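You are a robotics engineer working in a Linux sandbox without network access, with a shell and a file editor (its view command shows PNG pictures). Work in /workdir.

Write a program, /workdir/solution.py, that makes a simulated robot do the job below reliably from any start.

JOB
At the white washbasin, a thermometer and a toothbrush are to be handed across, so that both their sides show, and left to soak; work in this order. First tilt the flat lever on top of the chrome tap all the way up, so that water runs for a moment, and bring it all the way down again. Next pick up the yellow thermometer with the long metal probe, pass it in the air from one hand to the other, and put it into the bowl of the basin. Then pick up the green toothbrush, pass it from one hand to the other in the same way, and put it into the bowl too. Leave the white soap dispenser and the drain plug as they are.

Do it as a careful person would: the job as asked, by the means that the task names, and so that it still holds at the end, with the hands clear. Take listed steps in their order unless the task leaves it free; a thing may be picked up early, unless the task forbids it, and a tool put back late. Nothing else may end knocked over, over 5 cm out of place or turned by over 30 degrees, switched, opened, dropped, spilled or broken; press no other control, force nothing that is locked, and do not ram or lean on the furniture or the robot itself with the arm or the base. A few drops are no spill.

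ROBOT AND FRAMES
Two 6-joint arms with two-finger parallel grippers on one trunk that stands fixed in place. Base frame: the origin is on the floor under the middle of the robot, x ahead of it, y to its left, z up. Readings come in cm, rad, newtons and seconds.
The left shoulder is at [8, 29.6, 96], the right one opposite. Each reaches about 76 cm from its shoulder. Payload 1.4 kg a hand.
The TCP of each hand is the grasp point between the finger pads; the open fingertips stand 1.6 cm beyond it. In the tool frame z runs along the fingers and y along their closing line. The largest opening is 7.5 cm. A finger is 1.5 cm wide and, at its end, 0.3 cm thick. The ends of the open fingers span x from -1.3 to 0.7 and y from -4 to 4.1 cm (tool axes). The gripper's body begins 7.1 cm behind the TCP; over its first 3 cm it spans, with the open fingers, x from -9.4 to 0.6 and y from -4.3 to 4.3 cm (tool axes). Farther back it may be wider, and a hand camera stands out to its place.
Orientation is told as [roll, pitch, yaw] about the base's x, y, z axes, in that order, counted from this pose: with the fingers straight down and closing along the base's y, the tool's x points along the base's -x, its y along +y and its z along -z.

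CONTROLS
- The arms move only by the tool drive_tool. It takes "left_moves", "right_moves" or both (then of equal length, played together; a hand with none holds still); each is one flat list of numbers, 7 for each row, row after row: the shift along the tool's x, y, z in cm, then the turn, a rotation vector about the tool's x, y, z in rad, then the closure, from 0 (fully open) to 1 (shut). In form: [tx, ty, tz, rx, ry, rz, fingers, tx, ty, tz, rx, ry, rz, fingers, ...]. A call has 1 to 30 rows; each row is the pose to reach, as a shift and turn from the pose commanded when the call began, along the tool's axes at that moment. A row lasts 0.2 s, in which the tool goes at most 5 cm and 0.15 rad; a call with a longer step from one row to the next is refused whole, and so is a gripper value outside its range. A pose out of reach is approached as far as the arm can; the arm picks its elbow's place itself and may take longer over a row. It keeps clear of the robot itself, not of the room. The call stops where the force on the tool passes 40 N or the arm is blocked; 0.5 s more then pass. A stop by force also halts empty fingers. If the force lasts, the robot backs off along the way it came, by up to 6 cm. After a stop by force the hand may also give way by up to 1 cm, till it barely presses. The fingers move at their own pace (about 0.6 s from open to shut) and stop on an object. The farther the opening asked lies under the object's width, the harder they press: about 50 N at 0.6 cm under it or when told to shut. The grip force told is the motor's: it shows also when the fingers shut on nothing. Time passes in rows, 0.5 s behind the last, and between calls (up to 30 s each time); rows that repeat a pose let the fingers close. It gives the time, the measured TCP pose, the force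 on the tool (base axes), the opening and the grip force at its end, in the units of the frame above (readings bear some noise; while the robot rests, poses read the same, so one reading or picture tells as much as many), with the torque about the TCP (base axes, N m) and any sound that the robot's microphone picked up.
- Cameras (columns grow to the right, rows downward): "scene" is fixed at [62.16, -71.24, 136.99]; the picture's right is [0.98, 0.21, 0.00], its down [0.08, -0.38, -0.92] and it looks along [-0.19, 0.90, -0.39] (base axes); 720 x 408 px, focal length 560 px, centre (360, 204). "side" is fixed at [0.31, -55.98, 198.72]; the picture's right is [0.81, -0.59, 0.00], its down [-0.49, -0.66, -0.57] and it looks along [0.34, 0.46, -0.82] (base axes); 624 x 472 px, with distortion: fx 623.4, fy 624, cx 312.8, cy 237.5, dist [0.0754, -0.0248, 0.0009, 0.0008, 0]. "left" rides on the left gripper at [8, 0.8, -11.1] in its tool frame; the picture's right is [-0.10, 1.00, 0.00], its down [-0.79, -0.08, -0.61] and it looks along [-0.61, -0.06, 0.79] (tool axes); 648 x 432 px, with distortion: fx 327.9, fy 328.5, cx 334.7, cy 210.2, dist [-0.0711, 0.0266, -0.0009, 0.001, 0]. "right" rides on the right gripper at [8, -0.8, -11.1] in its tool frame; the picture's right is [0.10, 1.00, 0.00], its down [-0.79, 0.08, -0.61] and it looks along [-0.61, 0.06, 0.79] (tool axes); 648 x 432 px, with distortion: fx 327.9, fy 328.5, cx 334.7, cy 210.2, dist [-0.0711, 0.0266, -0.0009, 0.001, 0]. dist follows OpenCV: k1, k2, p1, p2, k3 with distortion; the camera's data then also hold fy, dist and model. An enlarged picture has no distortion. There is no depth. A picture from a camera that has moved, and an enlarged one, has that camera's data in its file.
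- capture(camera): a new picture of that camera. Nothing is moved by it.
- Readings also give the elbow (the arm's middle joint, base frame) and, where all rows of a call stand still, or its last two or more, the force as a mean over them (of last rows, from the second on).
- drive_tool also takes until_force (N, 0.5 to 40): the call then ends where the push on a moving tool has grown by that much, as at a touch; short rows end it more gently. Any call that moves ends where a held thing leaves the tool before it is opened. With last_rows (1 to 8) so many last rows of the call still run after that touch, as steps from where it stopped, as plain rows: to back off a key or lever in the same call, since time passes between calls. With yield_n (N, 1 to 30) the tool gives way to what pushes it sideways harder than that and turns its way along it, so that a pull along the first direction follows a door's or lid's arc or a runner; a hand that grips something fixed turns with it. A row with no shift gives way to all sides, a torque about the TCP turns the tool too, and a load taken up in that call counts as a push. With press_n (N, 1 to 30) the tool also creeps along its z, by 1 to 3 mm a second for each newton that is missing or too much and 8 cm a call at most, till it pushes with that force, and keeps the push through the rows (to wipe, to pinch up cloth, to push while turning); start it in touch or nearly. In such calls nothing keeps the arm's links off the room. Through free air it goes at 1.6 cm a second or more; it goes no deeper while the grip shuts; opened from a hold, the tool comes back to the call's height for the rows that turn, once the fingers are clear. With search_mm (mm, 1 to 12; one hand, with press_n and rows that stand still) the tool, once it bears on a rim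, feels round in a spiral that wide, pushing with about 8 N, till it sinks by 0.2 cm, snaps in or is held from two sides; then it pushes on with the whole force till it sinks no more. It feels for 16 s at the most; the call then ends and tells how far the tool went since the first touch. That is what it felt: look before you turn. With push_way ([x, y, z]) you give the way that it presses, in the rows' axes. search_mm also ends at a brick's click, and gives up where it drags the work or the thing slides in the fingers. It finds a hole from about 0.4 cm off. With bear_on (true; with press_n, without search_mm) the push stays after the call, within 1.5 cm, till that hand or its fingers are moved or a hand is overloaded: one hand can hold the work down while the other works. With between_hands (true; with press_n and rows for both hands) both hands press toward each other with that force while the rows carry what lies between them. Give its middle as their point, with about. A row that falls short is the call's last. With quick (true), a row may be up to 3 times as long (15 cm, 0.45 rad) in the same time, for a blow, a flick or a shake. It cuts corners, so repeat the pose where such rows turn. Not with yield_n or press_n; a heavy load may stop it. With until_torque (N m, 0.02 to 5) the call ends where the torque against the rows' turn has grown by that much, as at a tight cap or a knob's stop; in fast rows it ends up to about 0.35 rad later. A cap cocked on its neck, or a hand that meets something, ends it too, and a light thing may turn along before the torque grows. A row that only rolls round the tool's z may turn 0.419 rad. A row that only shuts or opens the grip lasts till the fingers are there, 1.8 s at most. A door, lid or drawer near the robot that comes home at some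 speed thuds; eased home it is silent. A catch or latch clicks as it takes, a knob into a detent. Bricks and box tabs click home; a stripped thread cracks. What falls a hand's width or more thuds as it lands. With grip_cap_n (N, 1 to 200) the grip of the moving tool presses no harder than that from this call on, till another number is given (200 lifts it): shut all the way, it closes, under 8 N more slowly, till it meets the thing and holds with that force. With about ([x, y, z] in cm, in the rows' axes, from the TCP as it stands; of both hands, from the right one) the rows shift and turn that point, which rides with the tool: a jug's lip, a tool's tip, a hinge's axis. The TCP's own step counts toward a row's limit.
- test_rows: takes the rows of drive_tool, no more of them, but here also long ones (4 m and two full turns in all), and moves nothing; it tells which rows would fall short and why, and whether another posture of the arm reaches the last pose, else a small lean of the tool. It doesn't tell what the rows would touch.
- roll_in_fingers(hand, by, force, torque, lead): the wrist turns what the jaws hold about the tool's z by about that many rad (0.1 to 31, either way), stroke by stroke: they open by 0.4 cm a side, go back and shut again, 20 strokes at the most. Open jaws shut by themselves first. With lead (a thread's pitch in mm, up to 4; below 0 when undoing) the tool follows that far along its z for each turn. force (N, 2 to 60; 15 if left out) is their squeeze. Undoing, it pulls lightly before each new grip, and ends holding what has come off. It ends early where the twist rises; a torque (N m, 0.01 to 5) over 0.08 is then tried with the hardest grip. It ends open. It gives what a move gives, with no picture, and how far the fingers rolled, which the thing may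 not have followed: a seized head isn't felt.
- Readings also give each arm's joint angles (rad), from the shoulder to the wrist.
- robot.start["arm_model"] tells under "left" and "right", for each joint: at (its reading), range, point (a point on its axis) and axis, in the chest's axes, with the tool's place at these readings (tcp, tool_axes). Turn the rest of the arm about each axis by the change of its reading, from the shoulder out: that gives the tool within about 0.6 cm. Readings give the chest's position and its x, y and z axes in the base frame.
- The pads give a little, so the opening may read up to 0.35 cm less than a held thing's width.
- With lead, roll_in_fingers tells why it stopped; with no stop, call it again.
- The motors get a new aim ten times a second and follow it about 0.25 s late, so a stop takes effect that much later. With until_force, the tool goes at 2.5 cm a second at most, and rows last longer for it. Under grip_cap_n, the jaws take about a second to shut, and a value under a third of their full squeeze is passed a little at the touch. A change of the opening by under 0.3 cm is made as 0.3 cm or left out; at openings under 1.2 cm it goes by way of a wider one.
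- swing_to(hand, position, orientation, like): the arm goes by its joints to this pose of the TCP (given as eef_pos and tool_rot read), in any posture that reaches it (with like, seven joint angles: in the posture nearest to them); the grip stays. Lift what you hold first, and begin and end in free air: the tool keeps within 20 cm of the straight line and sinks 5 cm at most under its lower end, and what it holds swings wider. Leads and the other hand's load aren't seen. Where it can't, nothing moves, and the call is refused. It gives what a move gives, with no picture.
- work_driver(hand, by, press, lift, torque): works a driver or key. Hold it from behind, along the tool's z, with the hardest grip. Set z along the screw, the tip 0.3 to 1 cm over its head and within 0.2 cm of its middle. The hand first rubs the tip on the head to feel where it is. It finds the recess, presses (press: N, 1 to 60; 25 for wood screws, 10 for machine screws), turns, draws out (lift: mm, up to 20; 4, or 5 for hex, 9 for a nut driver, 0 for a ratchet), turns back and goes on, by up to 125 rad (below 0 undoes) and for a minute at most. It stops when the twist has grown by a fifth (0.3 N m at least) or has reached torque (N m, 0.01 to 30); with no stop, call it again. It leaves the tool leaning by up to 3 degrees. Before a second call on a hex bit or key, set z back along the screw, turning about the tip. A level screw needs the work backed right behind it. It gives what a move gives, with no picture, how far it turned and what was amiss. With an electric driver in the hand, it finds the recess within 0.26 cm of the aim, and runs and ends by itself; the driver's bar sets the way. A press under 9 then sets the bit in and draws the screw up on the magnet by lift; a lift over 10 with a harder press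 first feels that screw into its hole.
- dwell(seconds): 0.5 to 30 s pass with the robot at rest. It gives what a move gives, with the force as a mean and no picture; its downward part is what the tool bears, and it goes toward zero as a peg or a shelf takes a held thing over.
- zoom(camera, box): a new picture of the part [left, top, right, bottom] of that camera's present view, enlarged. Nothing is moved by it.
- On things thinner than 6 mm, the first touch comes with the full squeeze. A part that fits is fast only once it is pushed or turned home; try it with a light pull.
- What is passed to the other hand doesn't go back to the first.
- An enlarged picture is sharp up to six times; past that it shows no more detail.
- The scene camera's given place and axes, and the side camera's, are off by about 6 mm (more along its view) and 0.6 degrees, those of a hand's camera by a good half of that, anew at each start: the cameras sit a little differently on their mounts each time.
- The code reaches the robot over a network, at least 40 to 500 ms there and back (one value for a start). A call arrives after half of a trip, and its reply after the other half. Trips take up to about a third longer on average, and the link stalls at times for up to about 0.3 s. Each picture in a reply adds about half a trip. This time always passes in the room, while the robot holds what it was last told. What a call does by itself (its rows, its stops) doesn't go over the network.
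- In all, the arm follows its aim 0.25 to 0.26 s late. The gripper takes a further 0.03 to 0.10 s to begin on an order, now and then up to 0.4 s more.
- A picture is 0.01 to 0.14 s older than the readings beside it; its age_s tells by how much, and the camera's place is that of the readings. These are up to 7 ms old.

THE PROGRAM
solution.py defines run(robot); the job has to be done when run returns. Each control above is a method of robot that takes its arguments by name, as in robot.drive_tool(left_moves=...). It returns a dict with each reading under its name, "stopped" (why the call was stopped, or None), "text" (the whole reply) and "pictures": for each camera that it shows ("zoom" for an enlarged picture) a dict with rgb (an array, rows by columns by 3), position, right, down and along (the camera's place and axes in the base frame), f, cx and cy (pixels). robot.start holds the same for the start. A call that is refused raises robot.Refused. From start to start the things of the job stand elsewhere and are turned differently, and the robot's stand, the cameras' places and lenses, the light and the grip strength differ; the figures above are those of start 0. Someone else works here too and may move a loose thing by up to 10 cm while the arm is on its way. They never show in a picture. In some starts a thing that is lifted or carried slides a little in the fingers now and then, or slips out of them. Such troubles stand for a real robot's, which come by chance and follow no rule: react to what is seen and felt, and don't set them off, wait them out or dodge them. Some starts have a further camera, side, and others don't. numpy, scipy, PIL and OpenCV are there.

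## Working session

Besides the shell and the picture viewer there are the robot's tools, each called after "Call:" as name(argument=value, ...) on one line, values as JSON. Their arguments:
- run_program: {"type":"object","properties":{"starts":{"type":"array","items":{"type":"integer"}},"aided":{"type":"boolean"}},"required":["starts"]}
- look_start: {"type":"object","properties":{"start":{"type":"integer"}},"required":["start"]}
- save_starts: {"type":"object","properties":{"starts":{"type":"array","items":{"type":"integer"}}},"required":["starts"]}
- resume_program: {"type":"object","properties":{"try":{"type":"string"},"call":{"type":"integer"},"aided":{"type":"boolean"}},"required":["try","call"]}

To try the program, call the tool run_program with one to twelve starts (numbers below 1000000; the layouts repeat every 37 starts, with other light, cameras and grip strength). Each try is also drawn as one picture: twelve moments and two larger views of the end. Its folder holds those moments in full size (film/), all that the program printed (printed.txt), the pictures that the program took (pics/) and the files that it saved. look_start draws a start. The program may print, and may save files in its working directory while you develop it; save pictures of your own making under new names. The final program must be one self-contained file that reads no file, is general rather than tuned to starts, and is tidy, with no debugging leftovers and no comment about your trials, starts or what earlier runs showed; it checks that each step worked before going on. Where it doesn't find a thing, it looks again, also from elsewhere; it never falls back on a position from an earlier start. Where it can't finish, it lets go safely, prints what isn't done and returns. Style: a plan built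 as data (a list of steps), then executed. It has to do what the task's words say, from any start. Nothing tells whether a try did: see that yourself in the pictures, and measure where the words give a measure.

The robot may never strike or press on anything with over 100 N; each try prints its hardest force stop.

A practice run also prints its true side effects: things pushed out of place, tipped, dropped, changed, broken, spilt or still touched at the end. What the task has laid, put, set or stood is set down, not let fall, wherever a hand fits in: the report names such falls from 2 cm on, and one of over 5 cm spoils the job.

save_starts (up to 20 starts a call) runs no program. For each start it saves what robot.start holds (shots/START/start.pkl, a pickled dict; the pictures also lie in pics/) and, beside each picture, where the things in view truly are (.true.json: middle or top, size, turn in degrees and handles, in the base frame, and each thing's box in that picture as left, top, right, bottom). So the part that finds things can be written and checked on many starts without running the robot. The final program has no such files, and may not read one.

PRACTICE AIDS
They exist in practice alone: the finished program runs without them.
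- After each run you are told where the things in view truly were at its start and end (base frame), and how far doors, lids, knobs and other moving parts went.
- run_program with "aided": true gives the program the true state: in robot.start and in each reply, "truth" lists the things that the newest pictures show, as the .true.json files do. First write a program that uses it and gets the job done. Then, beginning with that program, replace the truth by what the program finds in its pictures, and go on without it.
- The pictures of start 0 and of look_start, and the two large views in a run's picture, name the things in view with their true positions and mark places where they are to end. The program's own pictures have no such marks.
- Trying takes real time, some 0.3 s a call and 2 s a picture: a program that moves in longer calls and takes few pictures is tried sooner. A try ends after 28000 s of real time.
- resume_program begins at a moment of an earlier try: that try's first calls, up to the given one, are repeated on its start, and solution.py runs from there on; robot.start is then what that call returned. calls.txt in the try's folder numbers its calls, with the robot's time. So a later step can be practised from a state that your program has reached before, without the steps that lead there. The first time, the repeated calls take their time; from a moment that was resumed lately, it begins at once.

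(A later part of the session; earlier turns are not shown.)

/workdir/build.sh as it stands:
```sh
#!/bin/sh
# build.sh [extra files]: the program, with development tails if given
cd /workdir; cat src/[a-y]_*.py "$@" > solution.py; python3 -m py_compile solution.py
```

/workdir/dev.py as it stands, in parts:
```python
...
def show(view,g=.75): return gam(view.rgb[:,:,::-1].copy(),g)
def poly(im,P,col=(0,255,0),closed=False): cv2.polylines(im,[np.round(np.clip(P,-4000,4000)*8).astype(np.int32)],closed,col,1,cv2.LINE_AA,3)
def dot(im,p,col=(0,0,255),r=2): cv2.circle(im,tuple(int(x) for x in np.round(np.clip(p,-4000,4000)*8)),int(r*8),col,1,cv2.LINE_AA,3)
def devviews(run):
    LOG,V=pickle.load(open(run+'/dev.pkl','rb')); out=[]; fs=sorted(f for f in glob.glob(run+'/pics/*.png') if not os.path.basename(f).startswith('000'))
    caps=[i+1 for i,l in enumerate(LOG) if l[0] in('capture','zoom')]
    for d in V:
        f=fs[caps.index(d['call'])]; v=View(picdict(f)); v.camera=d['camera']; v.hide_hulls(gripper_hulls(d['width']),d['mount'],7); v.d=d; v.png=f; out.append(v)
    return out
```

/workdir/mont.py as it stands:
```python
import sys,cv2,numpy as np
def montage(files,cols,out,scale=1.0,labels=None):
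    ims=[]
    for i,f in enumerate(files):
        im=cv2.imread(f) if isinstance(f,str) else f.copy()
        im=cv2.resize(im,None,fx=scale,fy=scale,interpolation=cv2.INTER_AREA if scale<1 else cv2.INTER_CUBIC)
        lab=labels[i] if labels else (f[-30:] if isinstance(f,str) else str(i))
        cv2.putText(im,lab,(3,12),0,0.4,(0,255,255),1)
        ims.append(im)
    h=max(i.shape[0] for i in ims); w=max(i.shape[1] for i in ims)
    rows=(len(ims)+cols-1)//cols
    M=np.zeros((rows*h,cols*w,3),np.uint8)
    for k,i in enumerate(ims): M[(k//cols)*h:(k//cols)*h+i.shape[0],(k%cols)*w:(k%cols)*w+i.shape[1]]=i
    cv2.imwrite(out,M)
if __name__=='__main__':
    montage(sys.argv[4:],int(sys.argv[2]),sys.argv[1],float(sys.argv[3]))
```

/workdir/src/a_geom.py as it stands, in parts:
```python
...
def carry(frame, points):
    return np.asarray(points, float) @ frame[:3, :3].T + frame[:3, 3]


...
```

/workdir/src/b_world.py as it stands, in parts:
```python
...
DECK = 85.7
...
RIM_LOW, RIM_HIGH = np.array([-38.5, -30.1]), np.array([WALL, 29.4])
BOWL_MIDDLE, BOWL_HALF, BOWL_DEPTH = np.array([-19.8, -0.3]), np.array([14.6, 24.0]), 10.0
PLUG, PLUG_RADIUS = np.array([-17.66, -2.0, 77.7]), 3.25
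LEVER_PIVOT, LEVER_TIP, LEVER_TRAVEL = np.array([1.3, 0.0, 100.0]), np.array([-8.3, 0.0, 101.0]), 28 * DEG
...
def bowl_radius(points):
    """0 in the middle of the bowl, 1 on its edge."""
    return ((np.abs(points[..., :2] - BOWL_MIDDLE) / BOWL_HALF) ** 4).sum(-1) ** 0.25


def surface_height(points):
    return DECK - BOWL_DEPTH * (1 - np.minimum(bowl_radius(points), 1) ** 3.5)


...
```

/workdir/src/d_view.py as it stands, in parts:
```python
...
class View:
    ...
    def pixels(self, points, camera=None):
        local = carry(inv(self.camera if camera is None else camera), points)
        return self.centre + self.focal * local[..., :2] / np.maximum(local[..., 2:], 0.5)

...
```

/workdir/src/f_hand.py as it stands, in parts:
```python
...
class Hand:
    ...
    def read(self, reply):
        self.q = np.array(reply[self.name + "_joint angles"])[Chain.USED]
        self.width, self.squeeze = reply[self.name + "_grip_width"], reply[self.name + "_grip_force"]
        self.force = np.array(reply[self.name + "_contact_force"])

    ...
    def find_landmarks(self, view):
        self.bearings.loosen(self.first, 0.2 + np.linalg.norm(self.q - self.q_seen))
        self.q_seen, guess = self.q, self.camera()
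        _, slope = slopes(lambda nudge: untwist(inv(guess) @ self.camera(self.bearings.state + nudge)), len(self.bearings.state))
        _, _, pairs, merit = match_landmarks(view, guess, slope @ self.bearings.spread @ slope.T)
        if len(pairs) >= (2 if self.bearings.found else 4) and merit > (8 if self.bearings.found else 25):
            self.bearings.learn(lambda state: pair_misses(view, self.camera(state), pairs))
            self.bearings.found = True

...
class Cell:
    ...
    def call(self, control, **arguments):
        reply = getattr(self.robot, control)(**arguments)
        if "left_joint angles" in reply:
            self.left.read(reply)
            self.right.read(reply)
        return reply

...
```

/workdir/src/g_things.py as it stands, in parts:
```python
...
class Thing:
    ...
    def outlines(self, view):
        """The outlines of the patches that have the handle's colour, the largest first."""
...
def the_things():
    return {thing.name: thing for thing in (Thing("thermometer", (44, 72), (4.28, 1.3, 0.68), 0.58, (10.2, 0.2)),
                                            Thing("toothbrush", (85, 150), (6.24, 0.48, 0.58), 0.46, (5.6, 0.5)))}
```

Call:
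run_program(starts=[1,8], aided=true)

```text
start 1: the program ran to its end; ended at 194 s after 125 calls; force stops 0; side effects: none; picture: runs/008_start1/film.png
truly, at the start (base frame, cm): basin tap lever middle [65.4, 1.8, 100.6], turned to -0.0 degrees (shut 0.0, open 28.0); bath thermometer middle [58.4, 13.8, 86.3], turned 129.0 degrees; washbasin middle [55.2, -8.9, 79.8], turned 45.0 degrees; toothbrush middle [53.2, 9.7, 86.6], turned 135.0 degrees; toilet roll middle [38.9, 28.3, 67.7], turned 45.0 degrees; washstand upper drawer middle [46.8, -17.2, 67.9], slid to 0.0 (shut 0.0, open 26.0); flush plate small button middle [31.8, 43.7, 103.8], slid to -0.0 (shut 0.0, open 0.3); pop-up plug middle [55.5, -11.0, 77.7], slid to 0.0 (shut 0.0, open 1.4); bath thermometer button middle [63.5, 7.6, 87.3], slid to -0.0 (shut 0.0, open 0.3); flush plate large button middle [24.9, 50.5, 103.8], slid to -0.0 (shut 0.0, open 0.3); basin tap collar middle [66.6, 3.0, 98.9], turned to -0.0 degrees (shut -45.0, open 45.0)
truly, at the end (base frame, cm): basin tap lever middle [65.4, 1.8, 100.6], turned to -0.0 degrees (shut 0.0, open 28.0); bath thermometer middle [58.4, 13.8, 86.3], turned 129.0 degrees; washbasin middle [55.2, -8.9, 79.8], turned 45.0 degrees; toothbrush middle [53.2, 9.7, 86.6], turned 135.0 degrees; toilet roll middle [38.9, 28.3, 67.7], turned 45.0 degrees; flush plate small button middle [31.8, 43.7, 103.8], slid to -0.0 (shut 0.0, open 0.3); bath thermometer button middle [63.5, 7.6, 87.3], slid to -0.0 (shut 0.0, open 0.3); pop-up plug middle [55.5, -11.0, 77.7], slid to 0.0 (shut 0.0, open 1.4); basin tap collar middle [66.6, 3.0, 98.9], turned to -0.0 degrees (shut -45.0, open 45.0); flush plate large button middle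 [24.9, 50.5, 103.8], slid to -0.0 (shut 0.0, open 0.3); washstand upper drawer middle [46.8, -17.2, 67.9], slid to 0.0 (shut 0.0, open 26.0); white hand soap dispenser pump middle [86.3, -13.7, 102.7], slid to -0.0 (shut 0.0, open 1.4)
truly, parts that move: basin tap lever turns from 0 (shut) to 28 (open) degrees: -0 at the start, -0 to -0 on the way, -0 at the end; washstand upper drawer slides from 0 (shut) to 260 (open) mm: 0 at the start, 0 to 0 on the way, 0 at the end; flush plate small button slides from 0 (shut) to 3 (open) mm: -0 at the start, -0 to -0 on the way, -0 at the end; pop-up plug slides from 0 (shut) to 14 (open) mm: 0 at the start, 0 to 0 on the way, 0 at the end; bath thermometer button slides from 0 (shut) to 3 (open) mm: -0 at the start, -0 to -0 on the way, -0 at the end; flush plate large button slides from 0 (shut) to 3 (open) mm: -0 at the start, -0 to -0 on the way, -0 at the end; basin tap collar turns from -45 (shut) to 45 (open) degrees: -0 at the start, -0 to -0 on the way, -0 at the end; white hand soap dispenser pump slides from 0 (shut) to 14 (open) mm: -0 at the start, -0 to -0 on the way, -0 at the end

start 8: the program ran to its end; ended at 157 s after 88 calls; force stops 0; side effects: none; picture: runs/008_start8/film.png
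truly, at the start (base frame, cm): basin tap lever middle [68.9, -1.8, 100.6], turned to -0.0 degrees (shut 0.0, open 28.0); bath thermometer middle [58.5, 12.2, 86.3], turned 135.0 degrees; washbasin middle [58.8, -12.4, 79.8], turned 45.0 degrees; toothbrush middle [55.1, 7.8, 86.6], turned 135.0 degrees; toilet roll middle [42.4, 24.7, 67.7], turned 45.0 degrees; flush plate small button middle [35.3, 40.1, 103.8], slid to -0.0 (shut 0.0, open 0.3); washstand upper drawer middle [50.3, -20.8, 67.9], slid to 0.0 (shut 0.0, open 26.0); pop-up plug middle [59.0, -14.5, 77.7], slid to 0.0 (shut 0.0, open 1.4); bath thermometer button middle [64.2, 6.5, 87.3], slid to -0.0 (shut 0.0, open 0.3); flush plate large button middle [28.5, 47.0, 103.8], slid to -0.0 (shut 0.0, open 0.3); basin tap collar middle [70.1, -0.6, 98.9], turned to -0.0 degrees (shut -45.0, open 45.0)
truly, at the end (base frame, cm): basin tap lever middle [68.9, -1.8, 100.6], turned to -0.0 degrees (shut 0.0, open 28.0); bath thermometer middle [58.5, 12.2, 86.3], turned 135.0 degrees; washbasin middle [58.8, -12.4, 79.8], turned 45.0 degrees; toothbrush middle [55.1, 7.8, 86.6], turned 135.0 degrees; toilet roll middle [42.4, 24.7, 67.7], turned 45.0 degrees; flush plate small button middle [35.3, 40.1, 103.8], slid to -0.0 (shut 0.0, open 0.3); bath thermometer button middle [64.2, 6.5, 87.3], slid to -0.0 (shut 0.0, open 0.3); flush plate large button middle [28.5, 47.0, 103.8], slid to -0.0 (shut 0.0, open 0.3); pop-up plug middle [59.0, -14.5, 77.7], slid to 0.0 (shut 0.0, open 1.4); basin tap collar middle [70.1, -0.6, 98.9], turned to -0.0 degrees (shut -45.0, open 45.0); washstand upper drawer middle [50.3, -20.8, 67.9], slid to 0.0 (shut 0.0, open 26.0); white hand soap dispenser pump middle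 [88.2, -15.4, 102.7], slid to -0.0 (shut 0.0, open 1.4); hand soap dispenser middle [87.4, -15.0, 92.9], turned 45.0 degrees
truly, parts that move: basin tap lever turns from 0 (shut) to 28 (open) degrees: -0 at the start, -0 to -0 on the way, -0 at the end; flush plate small button slides from 0 (shut) to 3 (open) mm: -0 at the start, -0 to -0 on the way, -0 at the end; washstand upper drawer slides from 0 (shut) to 260 (open) mm: 0 at the start, 0 to 0 on the way, 0 at the end; pop-up plug slides from 0 (shut) to 14 (open) mm: 0 at the start, 0 to 0 on the way, 0 at the end; bath thermometer button slides from 0 (shut) to 3 (open) mm: -0 at the start, -0 to -0 on the way, -0 at the end; flush plate large button slides from 0 (shut) to 3 (open) mm: -0 at the start, -0 to -0 on the way, -0 at the end; basin tap collar turns from -45 (shut) to 45 (open) degrees: -0 at the start, -0 to -0 on the way, -0 at the end; white hand soap dispenser pump slides from 0 (shut) to 14 (open) mm: -0 at the start, -0 to -0 on the way, -0 at the end
```

```bash
cd /workdir && grep -hv look runs/008_start1/dbg.txt runs/008_start8/dbg.txt | cut -c1-170; grep look runs/008_start1/dbg.txt | cut -c1-130
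```

```text
    spot thermometer [ 1.9  8.4 86.3] 81 v1.0 err [ 0.85  0.03 -0.14] yaw -3 tilt 2
    spot toothbrush [-4.  11.6 86.2] 86 v0.6 err [ 0.88  0.18 -0.52] yaw -4 tilt 0
    spot thermometer [ 1.9  8.5 86.3] 80 v1.9 err [ 0.94  0.06 -0.19] yaw -4 tilt 2
    spot toothbrush [-4.1 11.6 86.2] 86 v1.1 err [ 0.83  0.16 -0.48] yaw -4 tilt 0
  grip 5 right 0.0 -> 0.0 38.8 at [-33.24  -2.05 106.63] moved [0.12 0.06 0.13] F [ 1.1 -2.3  1. ]
PROBE -24 6 tip [-23.29   6.16  75.99] guess 75.9 F [ 6.5 -0.3 10.1] 2
PROBE -24 10 tip [-23.6   10.39  76.18] guess 76.3 F [2.4 0.5 9.4] 2
PROBE -24 13 tip [-24.59  13.14  76.65] guess 77.0 F [ 2.8 -0.7  7.3] 2
PROBE -24 16 tip [-23.43  16.15  77.46] guess 78.4 F [ 0.4 -0.4  6.6] 2
PROBE -24 18.5 tip [-24.58  18.41  78.25] guess 80.0 F [-1.2  0.2 11.1] 3
PROBE -24 20.5 tip [-24.51  20.3   80.67] guess 81.8 F [1.2 0.2 5.5] 2
PROBE -27 4 tip [-27.65   3.98  76.08] guess 76.6 F [-3.   1.6  9.1] 2
PROBE -29 4 tip [-29.55   4.05  77.04] guess 77.7 F [-3.   2.1  8.4] 2
PROBE -31 4 tip [-31.32   3.91  77.94] guess 79.7 F [-2.   1.3 11.9] 3
PROBE -32.5 4 tip [-31.61   3.64  78.15] guess 81.8 F [ 2.2 -0.1  9.3] 4
PROBE -28 12 tip [-28.54  11.98  77.43] guess 77.8 F [-2.9  0.5  8.3] 2
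PROBE -30 15 tip [-29.62  14.76  78.06] guess 80.2 F [ 0.1 -0.4  9.6] 3
PROBE -27 17 tip [-27.61  16.96  78.14] guess 79.5 F [ 2.7  0.3 12.7] 3
none -22 3
    spot thermometer [ 1.4 12.2 86.2] 91 v1.1 err [ 0.43  0.03 -0.1 ] yaw 1 tilt 2
    spot toothbrush [-4.  13.8 86.2] 87 v0.6 err [ 0.77  0.1  -0.5 ] yaw -3 tilt 0
    spot thermometer [ 1.4 12.2 86.2] 91 v2.2 err [ 0.5   0.05 -0.12] yaw 1 tilt 2
    spot toothbrush [-4.  13.9 86.2] 88 v1.2 err [ 0.75  0.13 -0.48] yaw -2 tilt 0
  grip 5 right 0.0 -> 0.0 43.9 at [-32.89   2.42 105.26] moved [-0.03  0.06 -0.07] F [ 0.5 -0.6  0.5]
PROBE -17.5 4 tip [-18.11   4.33  75.33] guess 75.7 F [-7.4  3.  11.8] 2
PROBE -17.5 9 tip [-17.85   9.02  75.81] guess 76.1 F [-3.7  0.9  7.4] 2
PROBE -17.5 14 tip [-18.16  14.05  76.21] guess 77.3 F [-6.1  1.1  5.5] 2
PROBE -17.5 18 tip [-18.46  17.93  77.55] guess 79.6 F [ 1.9  1.  10.3] 3
PROBE -13 5 tip [-13.74   5.31  75.69] guess 76.4 F [-8.9  3.7 11.4] 2
PROBE -11 5 tip [-11.31   5.42  76.32] guess 77.4 F [-6.8  1.8  8.2] 2
PROBE -9 5 tip [-8.02  4.77 82.07] guess 79.2 F [-1.7  0.3  1.5] 0
PROBE -10.5 14 tip [-11.03  14.01  77.14] guess 79.1 F [-6.4 -0.3 12.7] 3
none -24 -7
none -24 -12
none -24 -16
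  travel FAILED right [-18.5  -8.7  82.4] x[-0.81  0.47 -0.34] z[ 0.3  -0.17 -0.94] False
PROBE -18 -14 tip [-18.51 -13.92  76.11] guess 77.1 F [ 2.  -1.1 11.5] 3
none -18 -18
PROBE -28 -10 tip [-28.56 -10.4   76.96] guess 77.3 F [ 8.7 -6.7  7.9] 2
  look 3 right 123456 48 at [-33.37  -2.11 106.5 ] step [-0.24 -2.28 -0.85] [ 1.4 -2.6 -1.5]
  look 4 right 12346 58 at [-33.37  -2.11 106.5 ] step [-0.01  0.   -0.  ] [ 0.  0. -0.]
  look 7 right 01 17 at [-24.59   6.24  81.91] step [0.23 0.31 0.47] [-0.1 -0.6  0.4]
  look 14 right 0 11 at [-24.27  10.16  82.54] step [0. 0. 0.] [0. 0. 0.]
  look 23 right 0 10 at [-24.24  13.2   83.43] step [0. 0. 0.] [0. 0. 0.]
  look 32 right 0 12 at [-24.22  16.05  84.62] step [0. 0. 0.] [0. 0. 0.]
  look 41 right 0 10 at [-24.3   18.45  86.16] step [0. 0. 0.] [0. 0. 0.]
  look 51 right 01 14 at [-24.23  20.46  88.06] step [0.06 0.03 0.04] [-0.1 -0.5  0.4]
  look 60 right 0 9 at [-27.38   4.16  82.83] step [0. 0. 0.] [0. 0. 0.]
  look 69 right 0 7 at [-29.5    4.11  83.93] step [0. 0. 0.] [0. 0. 0.]
  look 78 right 0 7 at [-31.17   4.22  86.15] step [0. 0. 0.] [0. 0. 0.]
  look 86 right 0 7 at [-32.75   4.15  88.16] step [0. 0. 0.] [0. 0. 0.]
  look 97 right 0 11 at [-28.1   12.11  84.37] step [0. 0. 0.] [0. 0. 0.]
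  look 106 right 0 12 at [-30.12  14.99  86.69] step [0. 0. 0.] [0. 0. 0.]
  look 116 right 0 11 at [-27.19  17.1   86.09] step [0. 0. 0.] [0. 0. 0.]
```

```bash
cd /workdir && python3 - <<'E'
s=open('src/b_world.py').read()
s=s.replace("np.array([14.6, 24.0]), 10.0\n","np.array([14.6, 24.0]), 10.3\nBOWL_PROFILE = np.array([[0, 75.4], [0.3, 75.65], [0.45, 75.9], [0.58, 76.35], [0.68, 77.15], [0.79, 78.1], [0.926, 82.3], [1, DECK]])\n")
s=s.replace("    return DECK - BOWL_DEPTH * (1 - np.minimum(bowl_radius(points), 1) ** 3.5)","    return np.interp(bowl_radius(points), *BOWL_PROFILE.T)")
open('src/b_world.py','w').write(s)
s=open('src/f_hand.py').read()
s=s.replace("if len(pairs) >= (2 if self.bearings.found else 4) and merit > (8 if self.bearings.found else 25):","rings = sum(isinstance(mark, Rings) for mark, _, _ in pairs)\n        if (len(pairs) + rings >= 2 and merit > 8) if self.bearings.found else (len(pairs) >= 4 and merit > 25):")
open('src/f_hand.py','w').write(s)
E
./build.sh devtail.py; python3 dry.py 1 | cut -c1-220
```

```text
1
    pick 0.7s l [1.3 8.4] off -1.2 sg +1 lean 40 roll  12 turn 9 w4.8 | pass 0.9s [-19.   6.  95.] l18 | lay 4.6s [-23.5  -6.   76.8] 120 f0.4
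    pick 0.7s l [-4.7 11.4] off  3.4 sg +1 lean 35 roll   0 turn 0 w3.2 | pass 0.5s [-23.   5.  95.] l28 | lay 3.9s [-19.   10.   77.3] 165 f0.2
```

Call:
run_program(starts=[4,7], aided=true)

```text
start 4: the program ran to its end; ended at 228 s after 94 calls; force stops 0; side effects: none; picture: runs/009_start4/film.png
truly, at the start (base frame, cm): basin tap lever middle [65.4, 1.8, 100.6], turned to -0.0 degrees (shut 0.0, open 28.0); bath thermometer middle [55.9, 14.8, 86.3], turned 135.0 degrees; washbasin middle [55.2, -8.9, 79.8], turned 45.0 degrees; toothbrush middle [52.5, 10.4, 86.6], turned 135.0 degrees; toilet roll middle [38.9, 28.3, 67.7], turned 45.0 degrees; washstand upper drawer middle [46.8, -17.2, 67.9], slid to 0.0 (shut 0.0, open 26.0); bath thermometer button middle [61.6, 9.1, 87.3], slid to -0.0 (shut 0.0, open 0.3); pop-up plug middle [55.5, -11.0, 77.7], slid to 0.0 (shut 0.0, open 1.4); flush plate small button middle [31.8, 43.7, 103.8], slid to -0.0 (shut 0.0, open 0.3); flush plate large button middle [24.9, 50.5, 103.8], slid to -0.0 (shut 0.0, open 0.3); basin tap collar middle [66.6, 3.0, 98.9], turned to -0.0 degrees (shut -45.0, open 45.0)
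truly, at the end (base frame, cm): basin tap lever middle [65.4, 1.8, 100.6], turned to 0.0 degrees (shut 0.0, open 28.0); bath thermometer middle [50.2, -16.4, 76.8], turned 149.0 degrees; washbasin middle [55.2, -8.9, 79.8], turned 45.0 degrees; toothbrush middle [46.0, -3.6, 77.4], turned -150.0 degrees; flush plate small button middle [31.8, 43.7, 103.8], slid to -0.0 (shut 0.0, open 0.3); toilet roll middle [38.9, 28.3, 67.7], turned 45.0 degrees; flush plate large button middle [24.9, 50.5, 103.8], slid to -0.0 (shut 0.0, open 0.3); pop-up plug middle [55.5, -11.0, 77.7], slid to 0.0 (shut 0.0, open 1.4); bath thermometer button middle [57.0, -20.6, 76.2], slid to -0.0 (shut 0.0, open 0.3); basin tap collar middle [66.6, 3.0, 98.9], turned to 0.1 degrees (shut -45.0, open 45.0); washstand upper drawer middle [46.8, -17.2, 67.9], slid to 0.0 (shut 0.0, open 26.0); white hand soap dispenser pump middle [85.6, -13.0, 102.7], slid to -0.0 (shut 0.0, open 1.4)
truly, parts that move: basin tap lever turns from 0 (shut) to 28 (open) degrees: -0 at the start, -0 to 28 on the way, 0 at the end; washstand upper drawer slides from 0 (shut) to 260 (open) mm: 0 at the start, 0 to 0 on the way, 0 at the end; bath thermometer button slides from 0 (shut) to 3 (open) mm: -0 at the start, -0 to 1.8 on the way, -0 at the end; pop-up plug slides from 0 (shut) to 14 (open) mm: 0 at the start, 0 to 0 on the way, 0 at the end; flush plate small button slides from 0 (shut) to 3 (open) mm: -0 at the start, -0 to -0 on the way, -0 at the end; flush plate large button slides from 0 (shut) to 3 (open) mm: -0 at the start, -0 to -0 on the way, -0 at the end; basin tap collar turns from -45 (shut) to 45 (open) degrees: -0 at the start, -0 to 0.1 on the way, 0.1 at the end; white hand soap dispenser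 pump slides from 0 (shut) to 14 (open) mm: -0 at the start, -0 to -0 on the way, -0 at the end

start 7: the program ran to its end; ended at 209 s after 90 calls; force stops 0; side effects: none; picture: runs/009_start7/film.png
truly, at the start (base frame, cm): basin tap lever middle [65.4, 1.8, 100.6], turned to -0.0 degrees (shut 0.0, open 28.0); bath thermometer middle [53.6, 14.4, 86.4], turned -46.0 degrees; washbasin middle [55.2, -8.9, 79.8], turned 45.0 degrees; toothbrush middle [52.6, 10.3, 86.6], turned 135.0 degrees; bath thermometer button middle [48.1, 20.2, 87.3], slid to -0.0 (shut 0.0, open 0.3); toilet roll middle [38.9, 28.3, 67.7], turned 45.0 degrees; washstand upper drawer middle [46.8, -17.2, 67.9], slid to 0.0 (shut 0.0, open 26.0); pop-up plug middle [55.5, -11.0, 77.7], slid to 0.0 (shut 0.0, open 1.4); flush plate small button middle [31.8, 43.7, 103.8], slid to -0.0 (shut 0.0, open 0.3); flush plate large button middle [24.9, 50.5, 103.8], slid to -0.0 (shut 0.0, open 0.3); basin tap collar middle [66.6, 3.0, 98.9], turned to -0.0 degrees (shut -45.0, open 45.0)
truly, at the end (base frame, cm): basin tap lever middle [65.4, 1.8, 100.6], turned to -0.0 degrees (shut 0.0, open 28.0); bath thermometer middle [48.0, -9.9, 76.7], turned -60.0 degrees; washbasin middle [55.2, -8.9, 79.8], turned 45.0 degrees; toothbrush middle [47.8, -15.8, 76.7], turned 131.0 degrees; flush plate small button middle [31.8, 43.7, 103.8], slid to -0.0 (shut 0.0, open 0.3); toilet roll middle [38.9, 28.3, 67.7], turned 45.0 degrees; flush plate large button middle [24.9, 50.5, 103.8], slid to -0.0 (shut 0.0, open 0.3); pop-up plug middle [55.5, -11.0, 77.7], slid to 0.0 (shut 0.0, open 1.4); bath thermometer button middle [44.0, -3.0, 76.3], slid to -0.0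 (shut 0.0, open 0.3); basin tap collar middle [66.6, 3.0, 98.9], turned to 0.0 degrees (shut -45.0, open 45.0); washstand upper drawer middle [46.8, -17.2, 67.9], slid to 0.0 (shut 0.0, open 26.0); white hand soap dispenser pump middle [85.7, -13.1, 102.7], slid to -0.0 (shut 0.0, open 1.4); hand soap dispenser middle [84.9, -12.6, 92.9], turned 45.0 degrees
truly, parts that move: basin tap lever turns from 0 (shut) to 28 (open) degrees: -0 at the start, -0 to 28 on the way, -0 at the end; bath thermometer button slides from 0 (shut) to 3 (open) mm: -0 at the start, -0 to -0 on the way, -0 at the end; washstand upper drawer slides from 0 (shut) to 260 (open) mm: 0 at the start, 0 to 0 on the way, 0 at the end; pop-up plug slides from 0 (shut) to 14 (open) mm: 0 at the start, 0 to 0 on the way, 0 at the end; flush plate small button slides from 0 (shut) to 3 (open) mm: -0 at the start, -0 to -0 on the way, -0 at the end; flush plate large button slides from 0 (shut) to 3 (open) mm: -0 at the start, -0 to -0 on the way, -0 at the end; basin tap collar turns from -45 (shut) to 45 (open) degrees: -0 at the start, -0 to -0 on the way, 0 at the end; white hand soap dispenser pump slides from 0 (shut) to 14 (open) mm: -0 at the start, -0 to -0 on the way, -0 at the end
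```

```bash
cd /workdir && cut -c1-175 runs/009_start4/dbg.txt
```

```text
STEP find_basin call 0 t 0
  look 3 right 123456 49 at [-33.52  -2.41 105.93] step [ 0.37 -2.37 -0.24] [-1.4 -0.4  2.2]
    spot thermometer [ 1.3 10.9 86.3] 87 v1.1 err [ 0.81  0.11 -0.07] yaw -3 tilt 2
    spot toothbrush [-4.  12.6 86.2] 87 v0.6 err [ 0.84  0.19 -0.49] yaw -3 tilt 0
STEP fork_lever call 3 t 5.1
  look 5 right 123567 56 at [-14.52  -0.05 102.34] step [ 0.04  0.35 -0.11] [ 0.3 -0.2 -0.4]
STEP swing_lever up call 7 t 15.6
  lever -5.0 [-4.9  1.7 -0.1]
  lever 15.8 [-2.9 -0.3 -4.8]
  lever 29.8 [-6.1  1.3 -4.5]
  lever 30.5 [-9.3  2.  -5.5]
STEP let_run 1.0 call 11 t 23.3
STEP swing_lever down call 12 t 25.0
  lever 35.6 [-1.6  0.2  0.2]
  lever 8.3 [3.6 0.  3.4]
  lever -2.9 [ 0.4 -0.1  6.6]
  lever -1.4 [1.6 0.8 5.4]
  lever -2.2 [0.1 0.3 5. ]
STEP leave_lever call 17 t 33.9
STEP look_over call 18 t 36.0
  look 20 right 12346 56 at [-32.95   0.03 105.82] step [-0.08  0.04  0.06] [-0.2  0.3 -0.2]
    spot thermometer [ 1.4 10.9 86.3] 87 v2.0 err [ 0.83  0.04 -0.11] yaw -3 tilt 2
    spot toothbrush [-4.1 12.2 86.2] 89 v1.1 err [ 0.65 -0.2  -0.41] yaw -1 tilt 0
  look 22 left 0235 35 at [-9.1  35.04 95.57] step [ 0.29 -0.16  0.37] [-1.2  1.5 -1.5]
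    spot toothbrush [-4.5 11.9 86.2] 91 v1.1 err [ 0.14 -0.5  -0.39] yaw 1 tilt 0
  look 24 left 023 33 at [-3.87 22.21 98.42] step [-0.06  0.23 -0.61] [ 0.1 -0.2  0.7]
    spot thermometer [ 0.8 10.5 86.4] 90 v2.8 err [-0.04 -0.28  0.08] yaw 0 tilt 2
    spot toothbrush [-4.8 11.8 86.3] 90 v1.8 err [-0.05 -0.6  -0.31] yaw 0 tilt 0
STEP pick_up thermometer call 24 t 50.5
  plan_pick 0.8s ('[2.6 0.2 1.5] x[ 0.82 -0.12 -0.56] z[-0.57 -0.17 -0.8 ]', np.float64(4.8))
  look 26 left 023 31 at [-0.62 16.39 92.77] step [ 0.16 -0.21 -0.02] [ 0.1 -0.2  0.2]
    spot thermometer [ 0.7 10.8 86.4] 90 v3.6 err [-0.02  0.01  0.07] yaw -0 tilt 2
    spot toothbrush [-4.9 12.3 86.2] 90 v2.0 err [-0.13 -0.08 -0.38] yaw -0 tilt 0
  look 29 left 023 28 at [ 0.19 14.93 90.25] step [-0.03  0.09  0.07] [ 0.1  0.1 -0.1]
    spot thermometer [ 0.7 10.9 86.4] 90 v4.5 err [-0.04  0.04  0.05] yaw -0 tilt 2
    spot toothbrush [-5.1 12.2 86.2] 89 v2.2 err [-0.27 -0.2  -0.4 ] yaw -1 tilt 0
  close_in left True
  grip 31 left 0 -> 2.57 50.9 at [ 0.7  13.02 87.92] moved [-0.01 -0.   -0.15] F [ 1.  -0.1  2.8]
  take_up left True
  look 33 left 023 31 at [-1.33 13.13 90.7 ] step [-0.01  0.15  0.12] [-0.1  0.   0. ]
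    fit hand 0.83 [ 0.3   0.04 -0.12] [21. -0. -1.] err [-0.    0.27  0.1 ] yaw 0 tilt 4
STEP pass_across thermometer call 33 t 66.2
  plan_pass 0.4s ('[-21.1   4.5  95. ] x[-0.99  0.16  0.01] z[-0.16 -0.99 -0.01]', 28)
  look 36 left  0 at [-21.14   4.54  94.41] step [0. 0. 0.] [0. 0. 0.]
    fit hand 0.94 [-0.39  0.09 -0.01] [-15.   1.  -1.] err [0.05 0.07 0.19] yaw 1 tilt 95
  look 38 right  0 at [-26.15  -1.82  94.43] step [0. 0. 0.] [0. 0. 0.]
    fit offer 0.74 [ 0.06 -0.37 -0.45] [ 0.  2. -0.] err [-0.48 -0.35 -0.15] yaw 3 tilt 95
  look 40 right  0 at [-23.36  -1.15  94.11] step [0. 0. 0.] [0. 0. 0.]
    fit offer 0.74 [ 0.13 -0.34 -0.28] [ 2.  1. -0.] err [-0.31 -0.08 -0.15] yaw 1 tilt 94
  look 42 right  0 at [-19.66   0.14  94.13] step [0. 0. 0.] [0. 0. 0.]
    fit offer 0.73 [ 0.02 -0.32 -0.04] [ 2. -1. -0.] err [ 0.14  0.11 -0.14] yaw -0 tilt 94
  grip 43 right 0 -> 2.57 50.6 at [-19.6    0.04  94.13] moved [ 0.07 -0.1   0.  ] F [-1.5  0.5  2.5]
  grip 44 left 5.0 -> 4.99 0.0 at [-21.03   4.56  94.56] moved [ 0.   -0.    0.15] F [ 0.2 -2.5 -2.8]
  grip 46 right 0 -> 2.55 50.4 at [-19.57   0.07  93.88] moved [ 0.01 -0.02 -0.25] F [-3.7  2.5  1.4]
STEP lay_in_bowl thermometer call 46 t 98.2
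  look 48 right  0 at [-19.51   0.15  93.91] step [0. 0. 0.] [0. 0. 0.]
    fit hand None
    fit hand None
    fit hand None
  plan_lay 5.0s [-23.7  -6.9  76.6] x[-0.26  0.97  0.  ] z[0. 0. 1.]
  look 50 right 0 2 at [-23.48  -8.73  81.11] step [0. 0. 0.] [0. 0. 0.]
    fit hand 1.00 [-0.17  0.03  0.26] [ 1. -0. -1.] err [ 0.37  0.15 -0.17] yaw 1 tilt 178
   ! 53 None ['heard: click']
  grip 54 right 4.0 -> 4.03 0.0 at [-23.01  -8.79  77.72] moved [ 0.31 -0.04  0.13] F [0.1 0.4 0.6]
  look 56 right 02 14 at [-24.04  -6.73  83.68] step [-0.11 -0.25  0.13] [ 0.2  0.4 -0.1]
    spot thermometer [-23.8  -7.1  76.9] 104 v4.7 err [ 0.22 -0.08 -0.2 ] yaw 0 tilt 175
STEP pick_up toothbrush call 56 t 127.1
  plan_pick 0.7s ('[3.4 0.  1.2] x[ 0.82  0.   -0.57] z[-0.57  0.   -0.82]', np.float64(3.2))
  look 59 left 023 37 at [-4.79 19.02 92.37] step [-0.01 -0.03  0.03] [0.1 0.  0.1]
    spot thermometer [-24.7  -8.3  76.4] 105 v1.1 err [-0.65 -1.26 -0.6 ] yaw 1 tilt 175
    spot toothbrush [-4.6 12.1 86.2] 90 v2.8 err [ 0.16 -0.31 -0.37] yaw -0 tilt 0
  look 61 left 023 28 at [-4.54 17.3  89.96] step [-0.02  0.06 -0.02] [-0.1  0.   0. ]
    spot toothbrush [-4.7 12.  86.2] 89 v3.4 err [ 0.09 -0.39 -0.36] yaw -1 tilt 0
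  close_in left True
  grip 63 left 0 -> 1.06 50.1 at [-4.36 15.   87.41] moved [ 0.17 -0.09  0.05] F [0.3 1.1 1. ]
  take_up left True
  look 65 left 023 35 at [-4.41 15.25 90.32] step [0.03 0.04 0.04] [ 0.  -0.   0.1]
    fit hand 0.86 [ 0.6  -0.05  0.25] [-5. -0.  0.] err [ 0.2   0.2  -0.09] yaw 0 tilt 1
STEP pass_across toothbrush call 65 t 146.8
  plan_pass 0.4s ('[-22.    4.3  95. ] x[-0.99  0.16 -0.  ] z[-0.16 -0.99  0.  ]', 28)
  look 67 left  0 at [-21.97   4.32  94.95] step [0. 0. 0.] [0. 0. 0.]
    fit hand 0.84 [ 0.6  -0.06  0.1 ] [-5. -2. -0.] err [-0.56  0.71 -0.04] yaw -3 tilt 88
  look 69 right  0 at [-26.07  -1.76  94.66] step [0. 0. 0.] [0. 0. 0.]
    fit offer 1.00 [-0.66  0.07 -1.29] [-3.  5.  0.] err [-1.1  -0.79 -0.22] yaw 3 tilt 88
  look 71 right  0 at [-22.79  -2.24  94.61] step [0. 0. 0.] [0. 0. 0.]
    fit offer 0.98 [-1.1  -0.03 -0.78] [-10.   3.  -0.] err [-0.35 -0.66 -0.22] yaw 0 tilt 88
  plan_pass 0.4s ('[-21.8   3.8  95.1] x[-0.99  0.13 -0.  ] z[-0.13 -0.99  0.  ]', 28)
  look 73 left  0 at [-21.7    3.8   95.08] step [0. 0. 0.] [0. 0. 0.]
    fit hand 0.90 [ 0.04  0.08 -0.05] [-1. -1. -1.] err [-0.9   0.75  0.03] yaw -3 tilt 88
  look 75 right  0 at [-25.83  -2.19  94.91] step [0. 0. 0.] [0. 0. 0.]
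    fit offer 1.00 [-0.77 -0.11 -1.  ] [-2.  7.  1.] err [-1.29 -0.73 -0.25] yaw 4 tilt 88
  look 77 right  0 at [-22.26  -2.8   94.93] step [0. 0. 0.] [0. 0. 0.]
    fit offer 0.98 [-1.1 -0.2 -0.6] [-6.  5.  1.] err [-0.72 -0.62 -0.26] yaw 2 tilt 88
  look 79 right  0 at [-18.54  -1.43  94.69] step [0. 0. 0.] [0. 0. 0.]
    fit offer 0.96 [-1.69 -0.29  0.02] [-16.   3.   1.] err [ 0.2  -0.54 -0.22] yaw 0 tilt 88
  grip 80 right 0 -> 1.04 51.0 at [-18.51  -1.46  94.73] moved [ 0.03 -0.03  0.04] F [-1.5  0.6  0.4]
  grip 81 left 3.5 -> 3.55 0.1 at [-21.66   3.81  95.08] moved [0.03 0.05 0.04] F [ 0.8  0.6 -0.1]
  grip 83 right 0 -> 1.04 51.1 at [-18.5   -1.47  94.77] moved [ 0.01 -0.01  0.04] F [-1.6  1.3  1.5]
STEP lay_in_bowl toothbrush call 83 t 183.5
  look 85 right  0 at [-18.46  -1.37  94.77] step [0. 0. 0.] [0. 0. 0.]
    fit hand 0.99 [ 0.03 -0.04 -0.05] [ 2.  3. -1.] err [ 0.09 -0.59 -0.27] yaw 3 tilt 88
  plan_lay 4.1s [-16.3   9.3  77.3] x[-0.97  0.26  0.  ] z[0. 0. 1.]
  look 88 right 025 25 at [-14.33   8.51  82.08] step [ 0.17 -0.24 -0.13] [ 0.3  0.3 -0.1]
    fit hand 0.99 [ 0.02 -0.02 -0.  ] [ 0. -0.  0.] err [ 0.27 -0.09  0.85] yaw 1 tilt 175
  grip 91 right 2.5 -> 2.55 0.0 at [-13.69   8.53  78.55] moved [-0.09  0.06 -0.03] F [ 0.8 -0.  -0.5]
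  look 93 right 025 32 at [-16.1    9.06  84.49] step [ 0.08 -0.1   0.03] [0.1 0.1 0.1]
    spot toothbrush [-15.7   8.9  77.6] 165 v3.6 err [ 0.86 -0.26  0.47] yaw -0 tilt 177
STEP stand_back call 93 t 222.2
END 94 228.3
```

View /workdir/runs/009_start4/film.png

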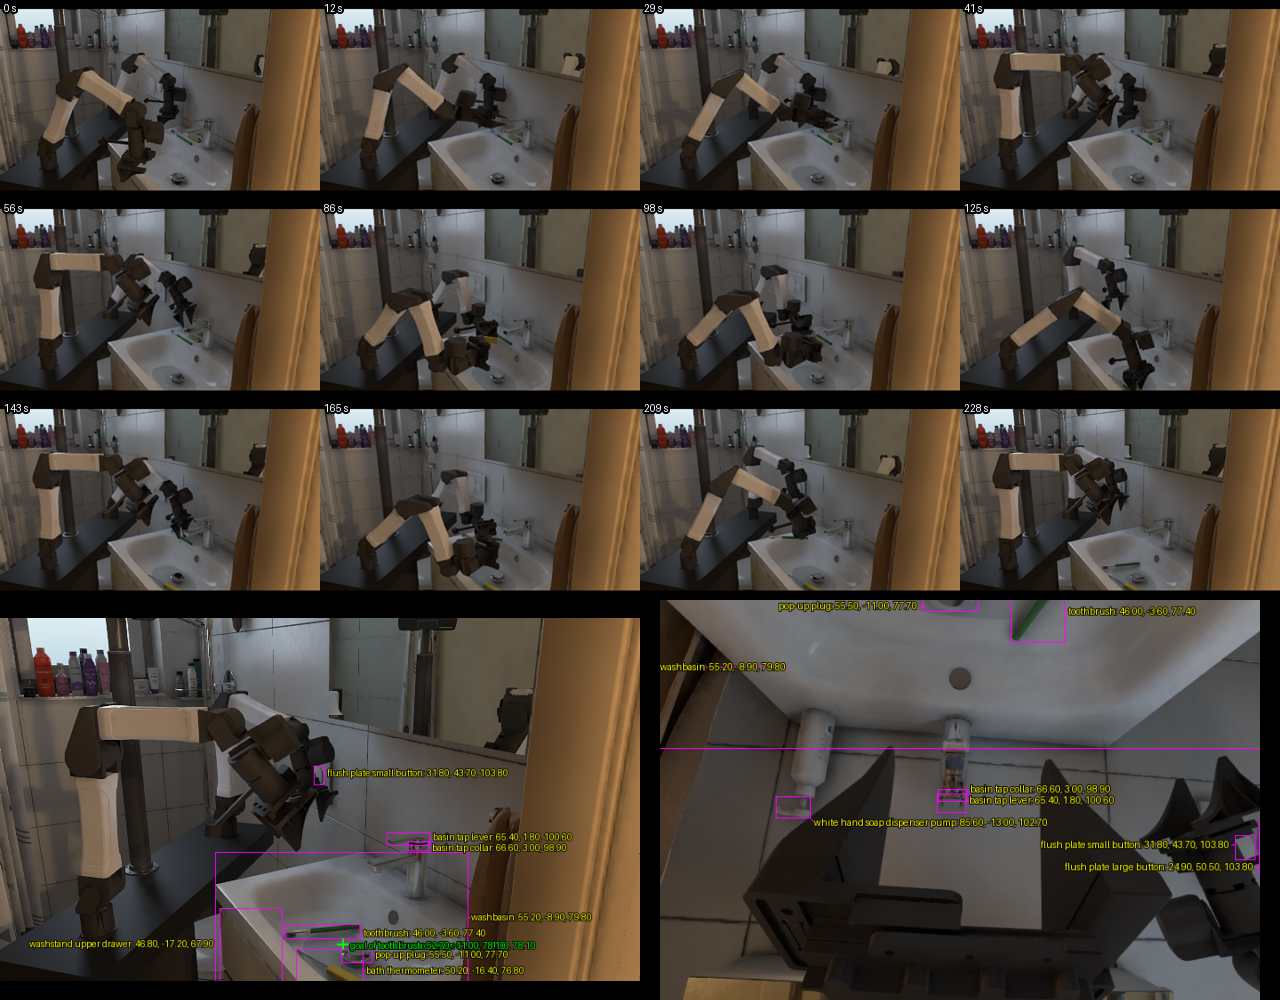

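```bash
cd /workdir && cat > pv.py <<'E'
"""pv.py RUN call... : pictures with the fitted things drawn in -> v/a.png"""
from dev import *
import sys
run=sys.argv[1]; want=[int(a) for a in sys.argv[2:]]; ims=[]; L=[]; th=the_things()
def draw(im,v,t,f,col):
    a,b,c=t.half
    for z in (-c,c): poly(im,v.pixels(carry(f,[[-a,-b,z],[a,-b,z],[a,b,z],[-a,b,z]])),col,True)
    poly(im,v.pixels(carry(f,[[a,0,0],[a+t.tail[0],0,0]])),col)
for v in devviews(run):
    if v.d['call'] not in want: continue
    im=show(v)
    for n,t in th.items():
        for o in t.outlines(v):
            for p in o[::4]: dot(im,p,(0,0,255),.4)
    if v.d.get('fit'):
        n,g,f=v.d['fit']; draw(im,v,th[n],g if f is None else f,(255,0,255) if f is None else (255,128,0))
    else:
        for n,(p,h) in v.d['things'].items():
            if p is not None: draw(im,v,th[n],p,(255,255,0))
    ims.append(im); L.append(f"{v.d['call']} {v.d['hand']}")
montage(ims,3 if len(ims)>4 else 2,'v/a.png',.85 if len(ims)>4 else 1,L)
E
python3 pv.py runs/009_start4 33 36 38 40 42 48 67 71 79; grep -E "fit|!|grip|plan|FAIL|RAISE" runs/009_start7/dbg.txt | cut -c1-150
```

```text
  plan_pick 1.2s ('[-2.4 -0.1  1.3] x[-0.91  0.04 -0.42] z[ 0.42  0.09 -0.9 ]', np.float64(4.2))
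  grip 32 left 0 -> 2.67 53.1 at [-0.79 24.24 87.55] moved [ 0.01  0.05 -0.17] F [-0.6  2.3  2.7]
    fit hand 1.00 [-0.06 -0.2  -0.02] [-8. -0. -3.] err [-0.12 -0.08  0.06] yaw -0 tilt 1
  plan_pass 0.4s ('[-24.7   4.3  94.9] x[-0.94  0.34  0.05] z[-0.34 -0.94 -0.02]', 28)
    fit hand 1.00 [ 0.09  0.01 -0.08] [ 1. -0.  1.] err [ 0.63 -0.24  0.4 ] yaw 0 tilt 97
    fit offer None
    fit offer None
    fit offer None
  grip 44 right 0 -> 2.62 53.1 at [-22.49   0.03  94.64] moved [ 0.04 -0.07 -0.02] F [-1.1  0.8  1. ]
  grip 45 left 5.1 -> 5.1 0.0 at [-24.52   4.31  94.75] moved [0. 0. 0.] F [-0.2 -0.8 -0.4]
  grip 47 right 0 -> 2.54 52.6 at [-22.44   0.09  94.34] moved [ 0.03  0.09 -0.3 ] F [-2.6  2.1  1.2]
    fit hand None
    fit hand None
    fit hand None
  plan_lay 4.8s [-20.7   8.9  76.7] x[-0.26 -0.97 -0.04] z[-0.01 -0.04  1.  ]
    fit hand 1.00 [-0.43 -0.07 -0.18] [-2. -2. -0.] err [ 0.3  -0.12 -0.33] yaw 1 tilt 176
  grip 56 right 4.0 -> 4.03 0.0 at [-21.24   6.09  77.67] moved [ 0.21 -0.17  0.12] F [ 0.5 -0.2  0.4]
  plan_pick 0.8s ('[3.4 0.  1.2] x[ 0.82  0.   -0.57] z[-0.57 -0.   -0.82]', np.float64(3.2))
  grip 66 left 0 -> 1.07 53.1 at [-4.83 15.03 87.38] moved [-0.2  -0.07  0.01] F [-0.7  1.   2.1]
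    fit hand 0.86 [ 0.71 -0.01  0.19] [-5. -1.  0.] err [-0.05  0.25 -0.11] yaw -0 tilt 4
  plan_pass 0.4s ('[-22.2   4.4  95. ] x[-0.99  0.15 -0.  ] z[-0.15 -0.99  0.  ]', 28)
    fit hand 0.89 [0.36 0.02 0.12] [-5. -1. -1.] err [-0.13  0.46  0.15] yaw -3 tilt 93
    fit offer 1.00 [-0.58  0.27 -1.08] [-1.  6.  0.] err [-0.74 -0.97  0.09] yaw 3 tilt 93
    fit offer 0.98 [-0.54  0.23 -1.1 ] [ 1.  6. -0.] err [-0.78 -0.95  0.14] yaw 3 tilt 93
    fit offer 0.93 [-0.45  0.2  -0.95] [-0.  4. -0.] err [-0.68 -0.71  0.15] yaw 1 tilt 93
  grip 77 right 0 -> 1.05 53.0 at [-19.78  -0.76  94.56] moved [-0.    0.   -0.06] F [-3.2  2.3  1.8]
  grip 78 left 3.5 -> 3.55 0.2 at [-22.22   4.36  94.67] moved [-0.03  0.02  0.13] F [-0.8  0.9  2.1]
  grip 80 right 0 -> 1.05 53.0 at [-19.7   -0.64  94.39] moved [ 0.02  0.05 -0.22] F [-3.2  1.5  0.6]
    fit hand 1.00 [ 0.03 -0.03  0.16] [-1.  1. -0.] err [-0.65 -0.59  0.09] yaw 3 tilt 93
  plan_lay 3.6s [-28.   -2.8  76.9] x[0. 1. 0.] z[ 0. -0.  1.]
    fit hand 1.00 [-0.07  0.01  0.09] [-0. -1.  0.] err [0.16 0.26 0.87] yaw 1 tilt 177
  grip 87 right 2.5 -> 2.54 0.0 at [-27.38  -5.45  78.56] moved [0.55 0.05 0.05] F [-1.1  1.   2.7]
```

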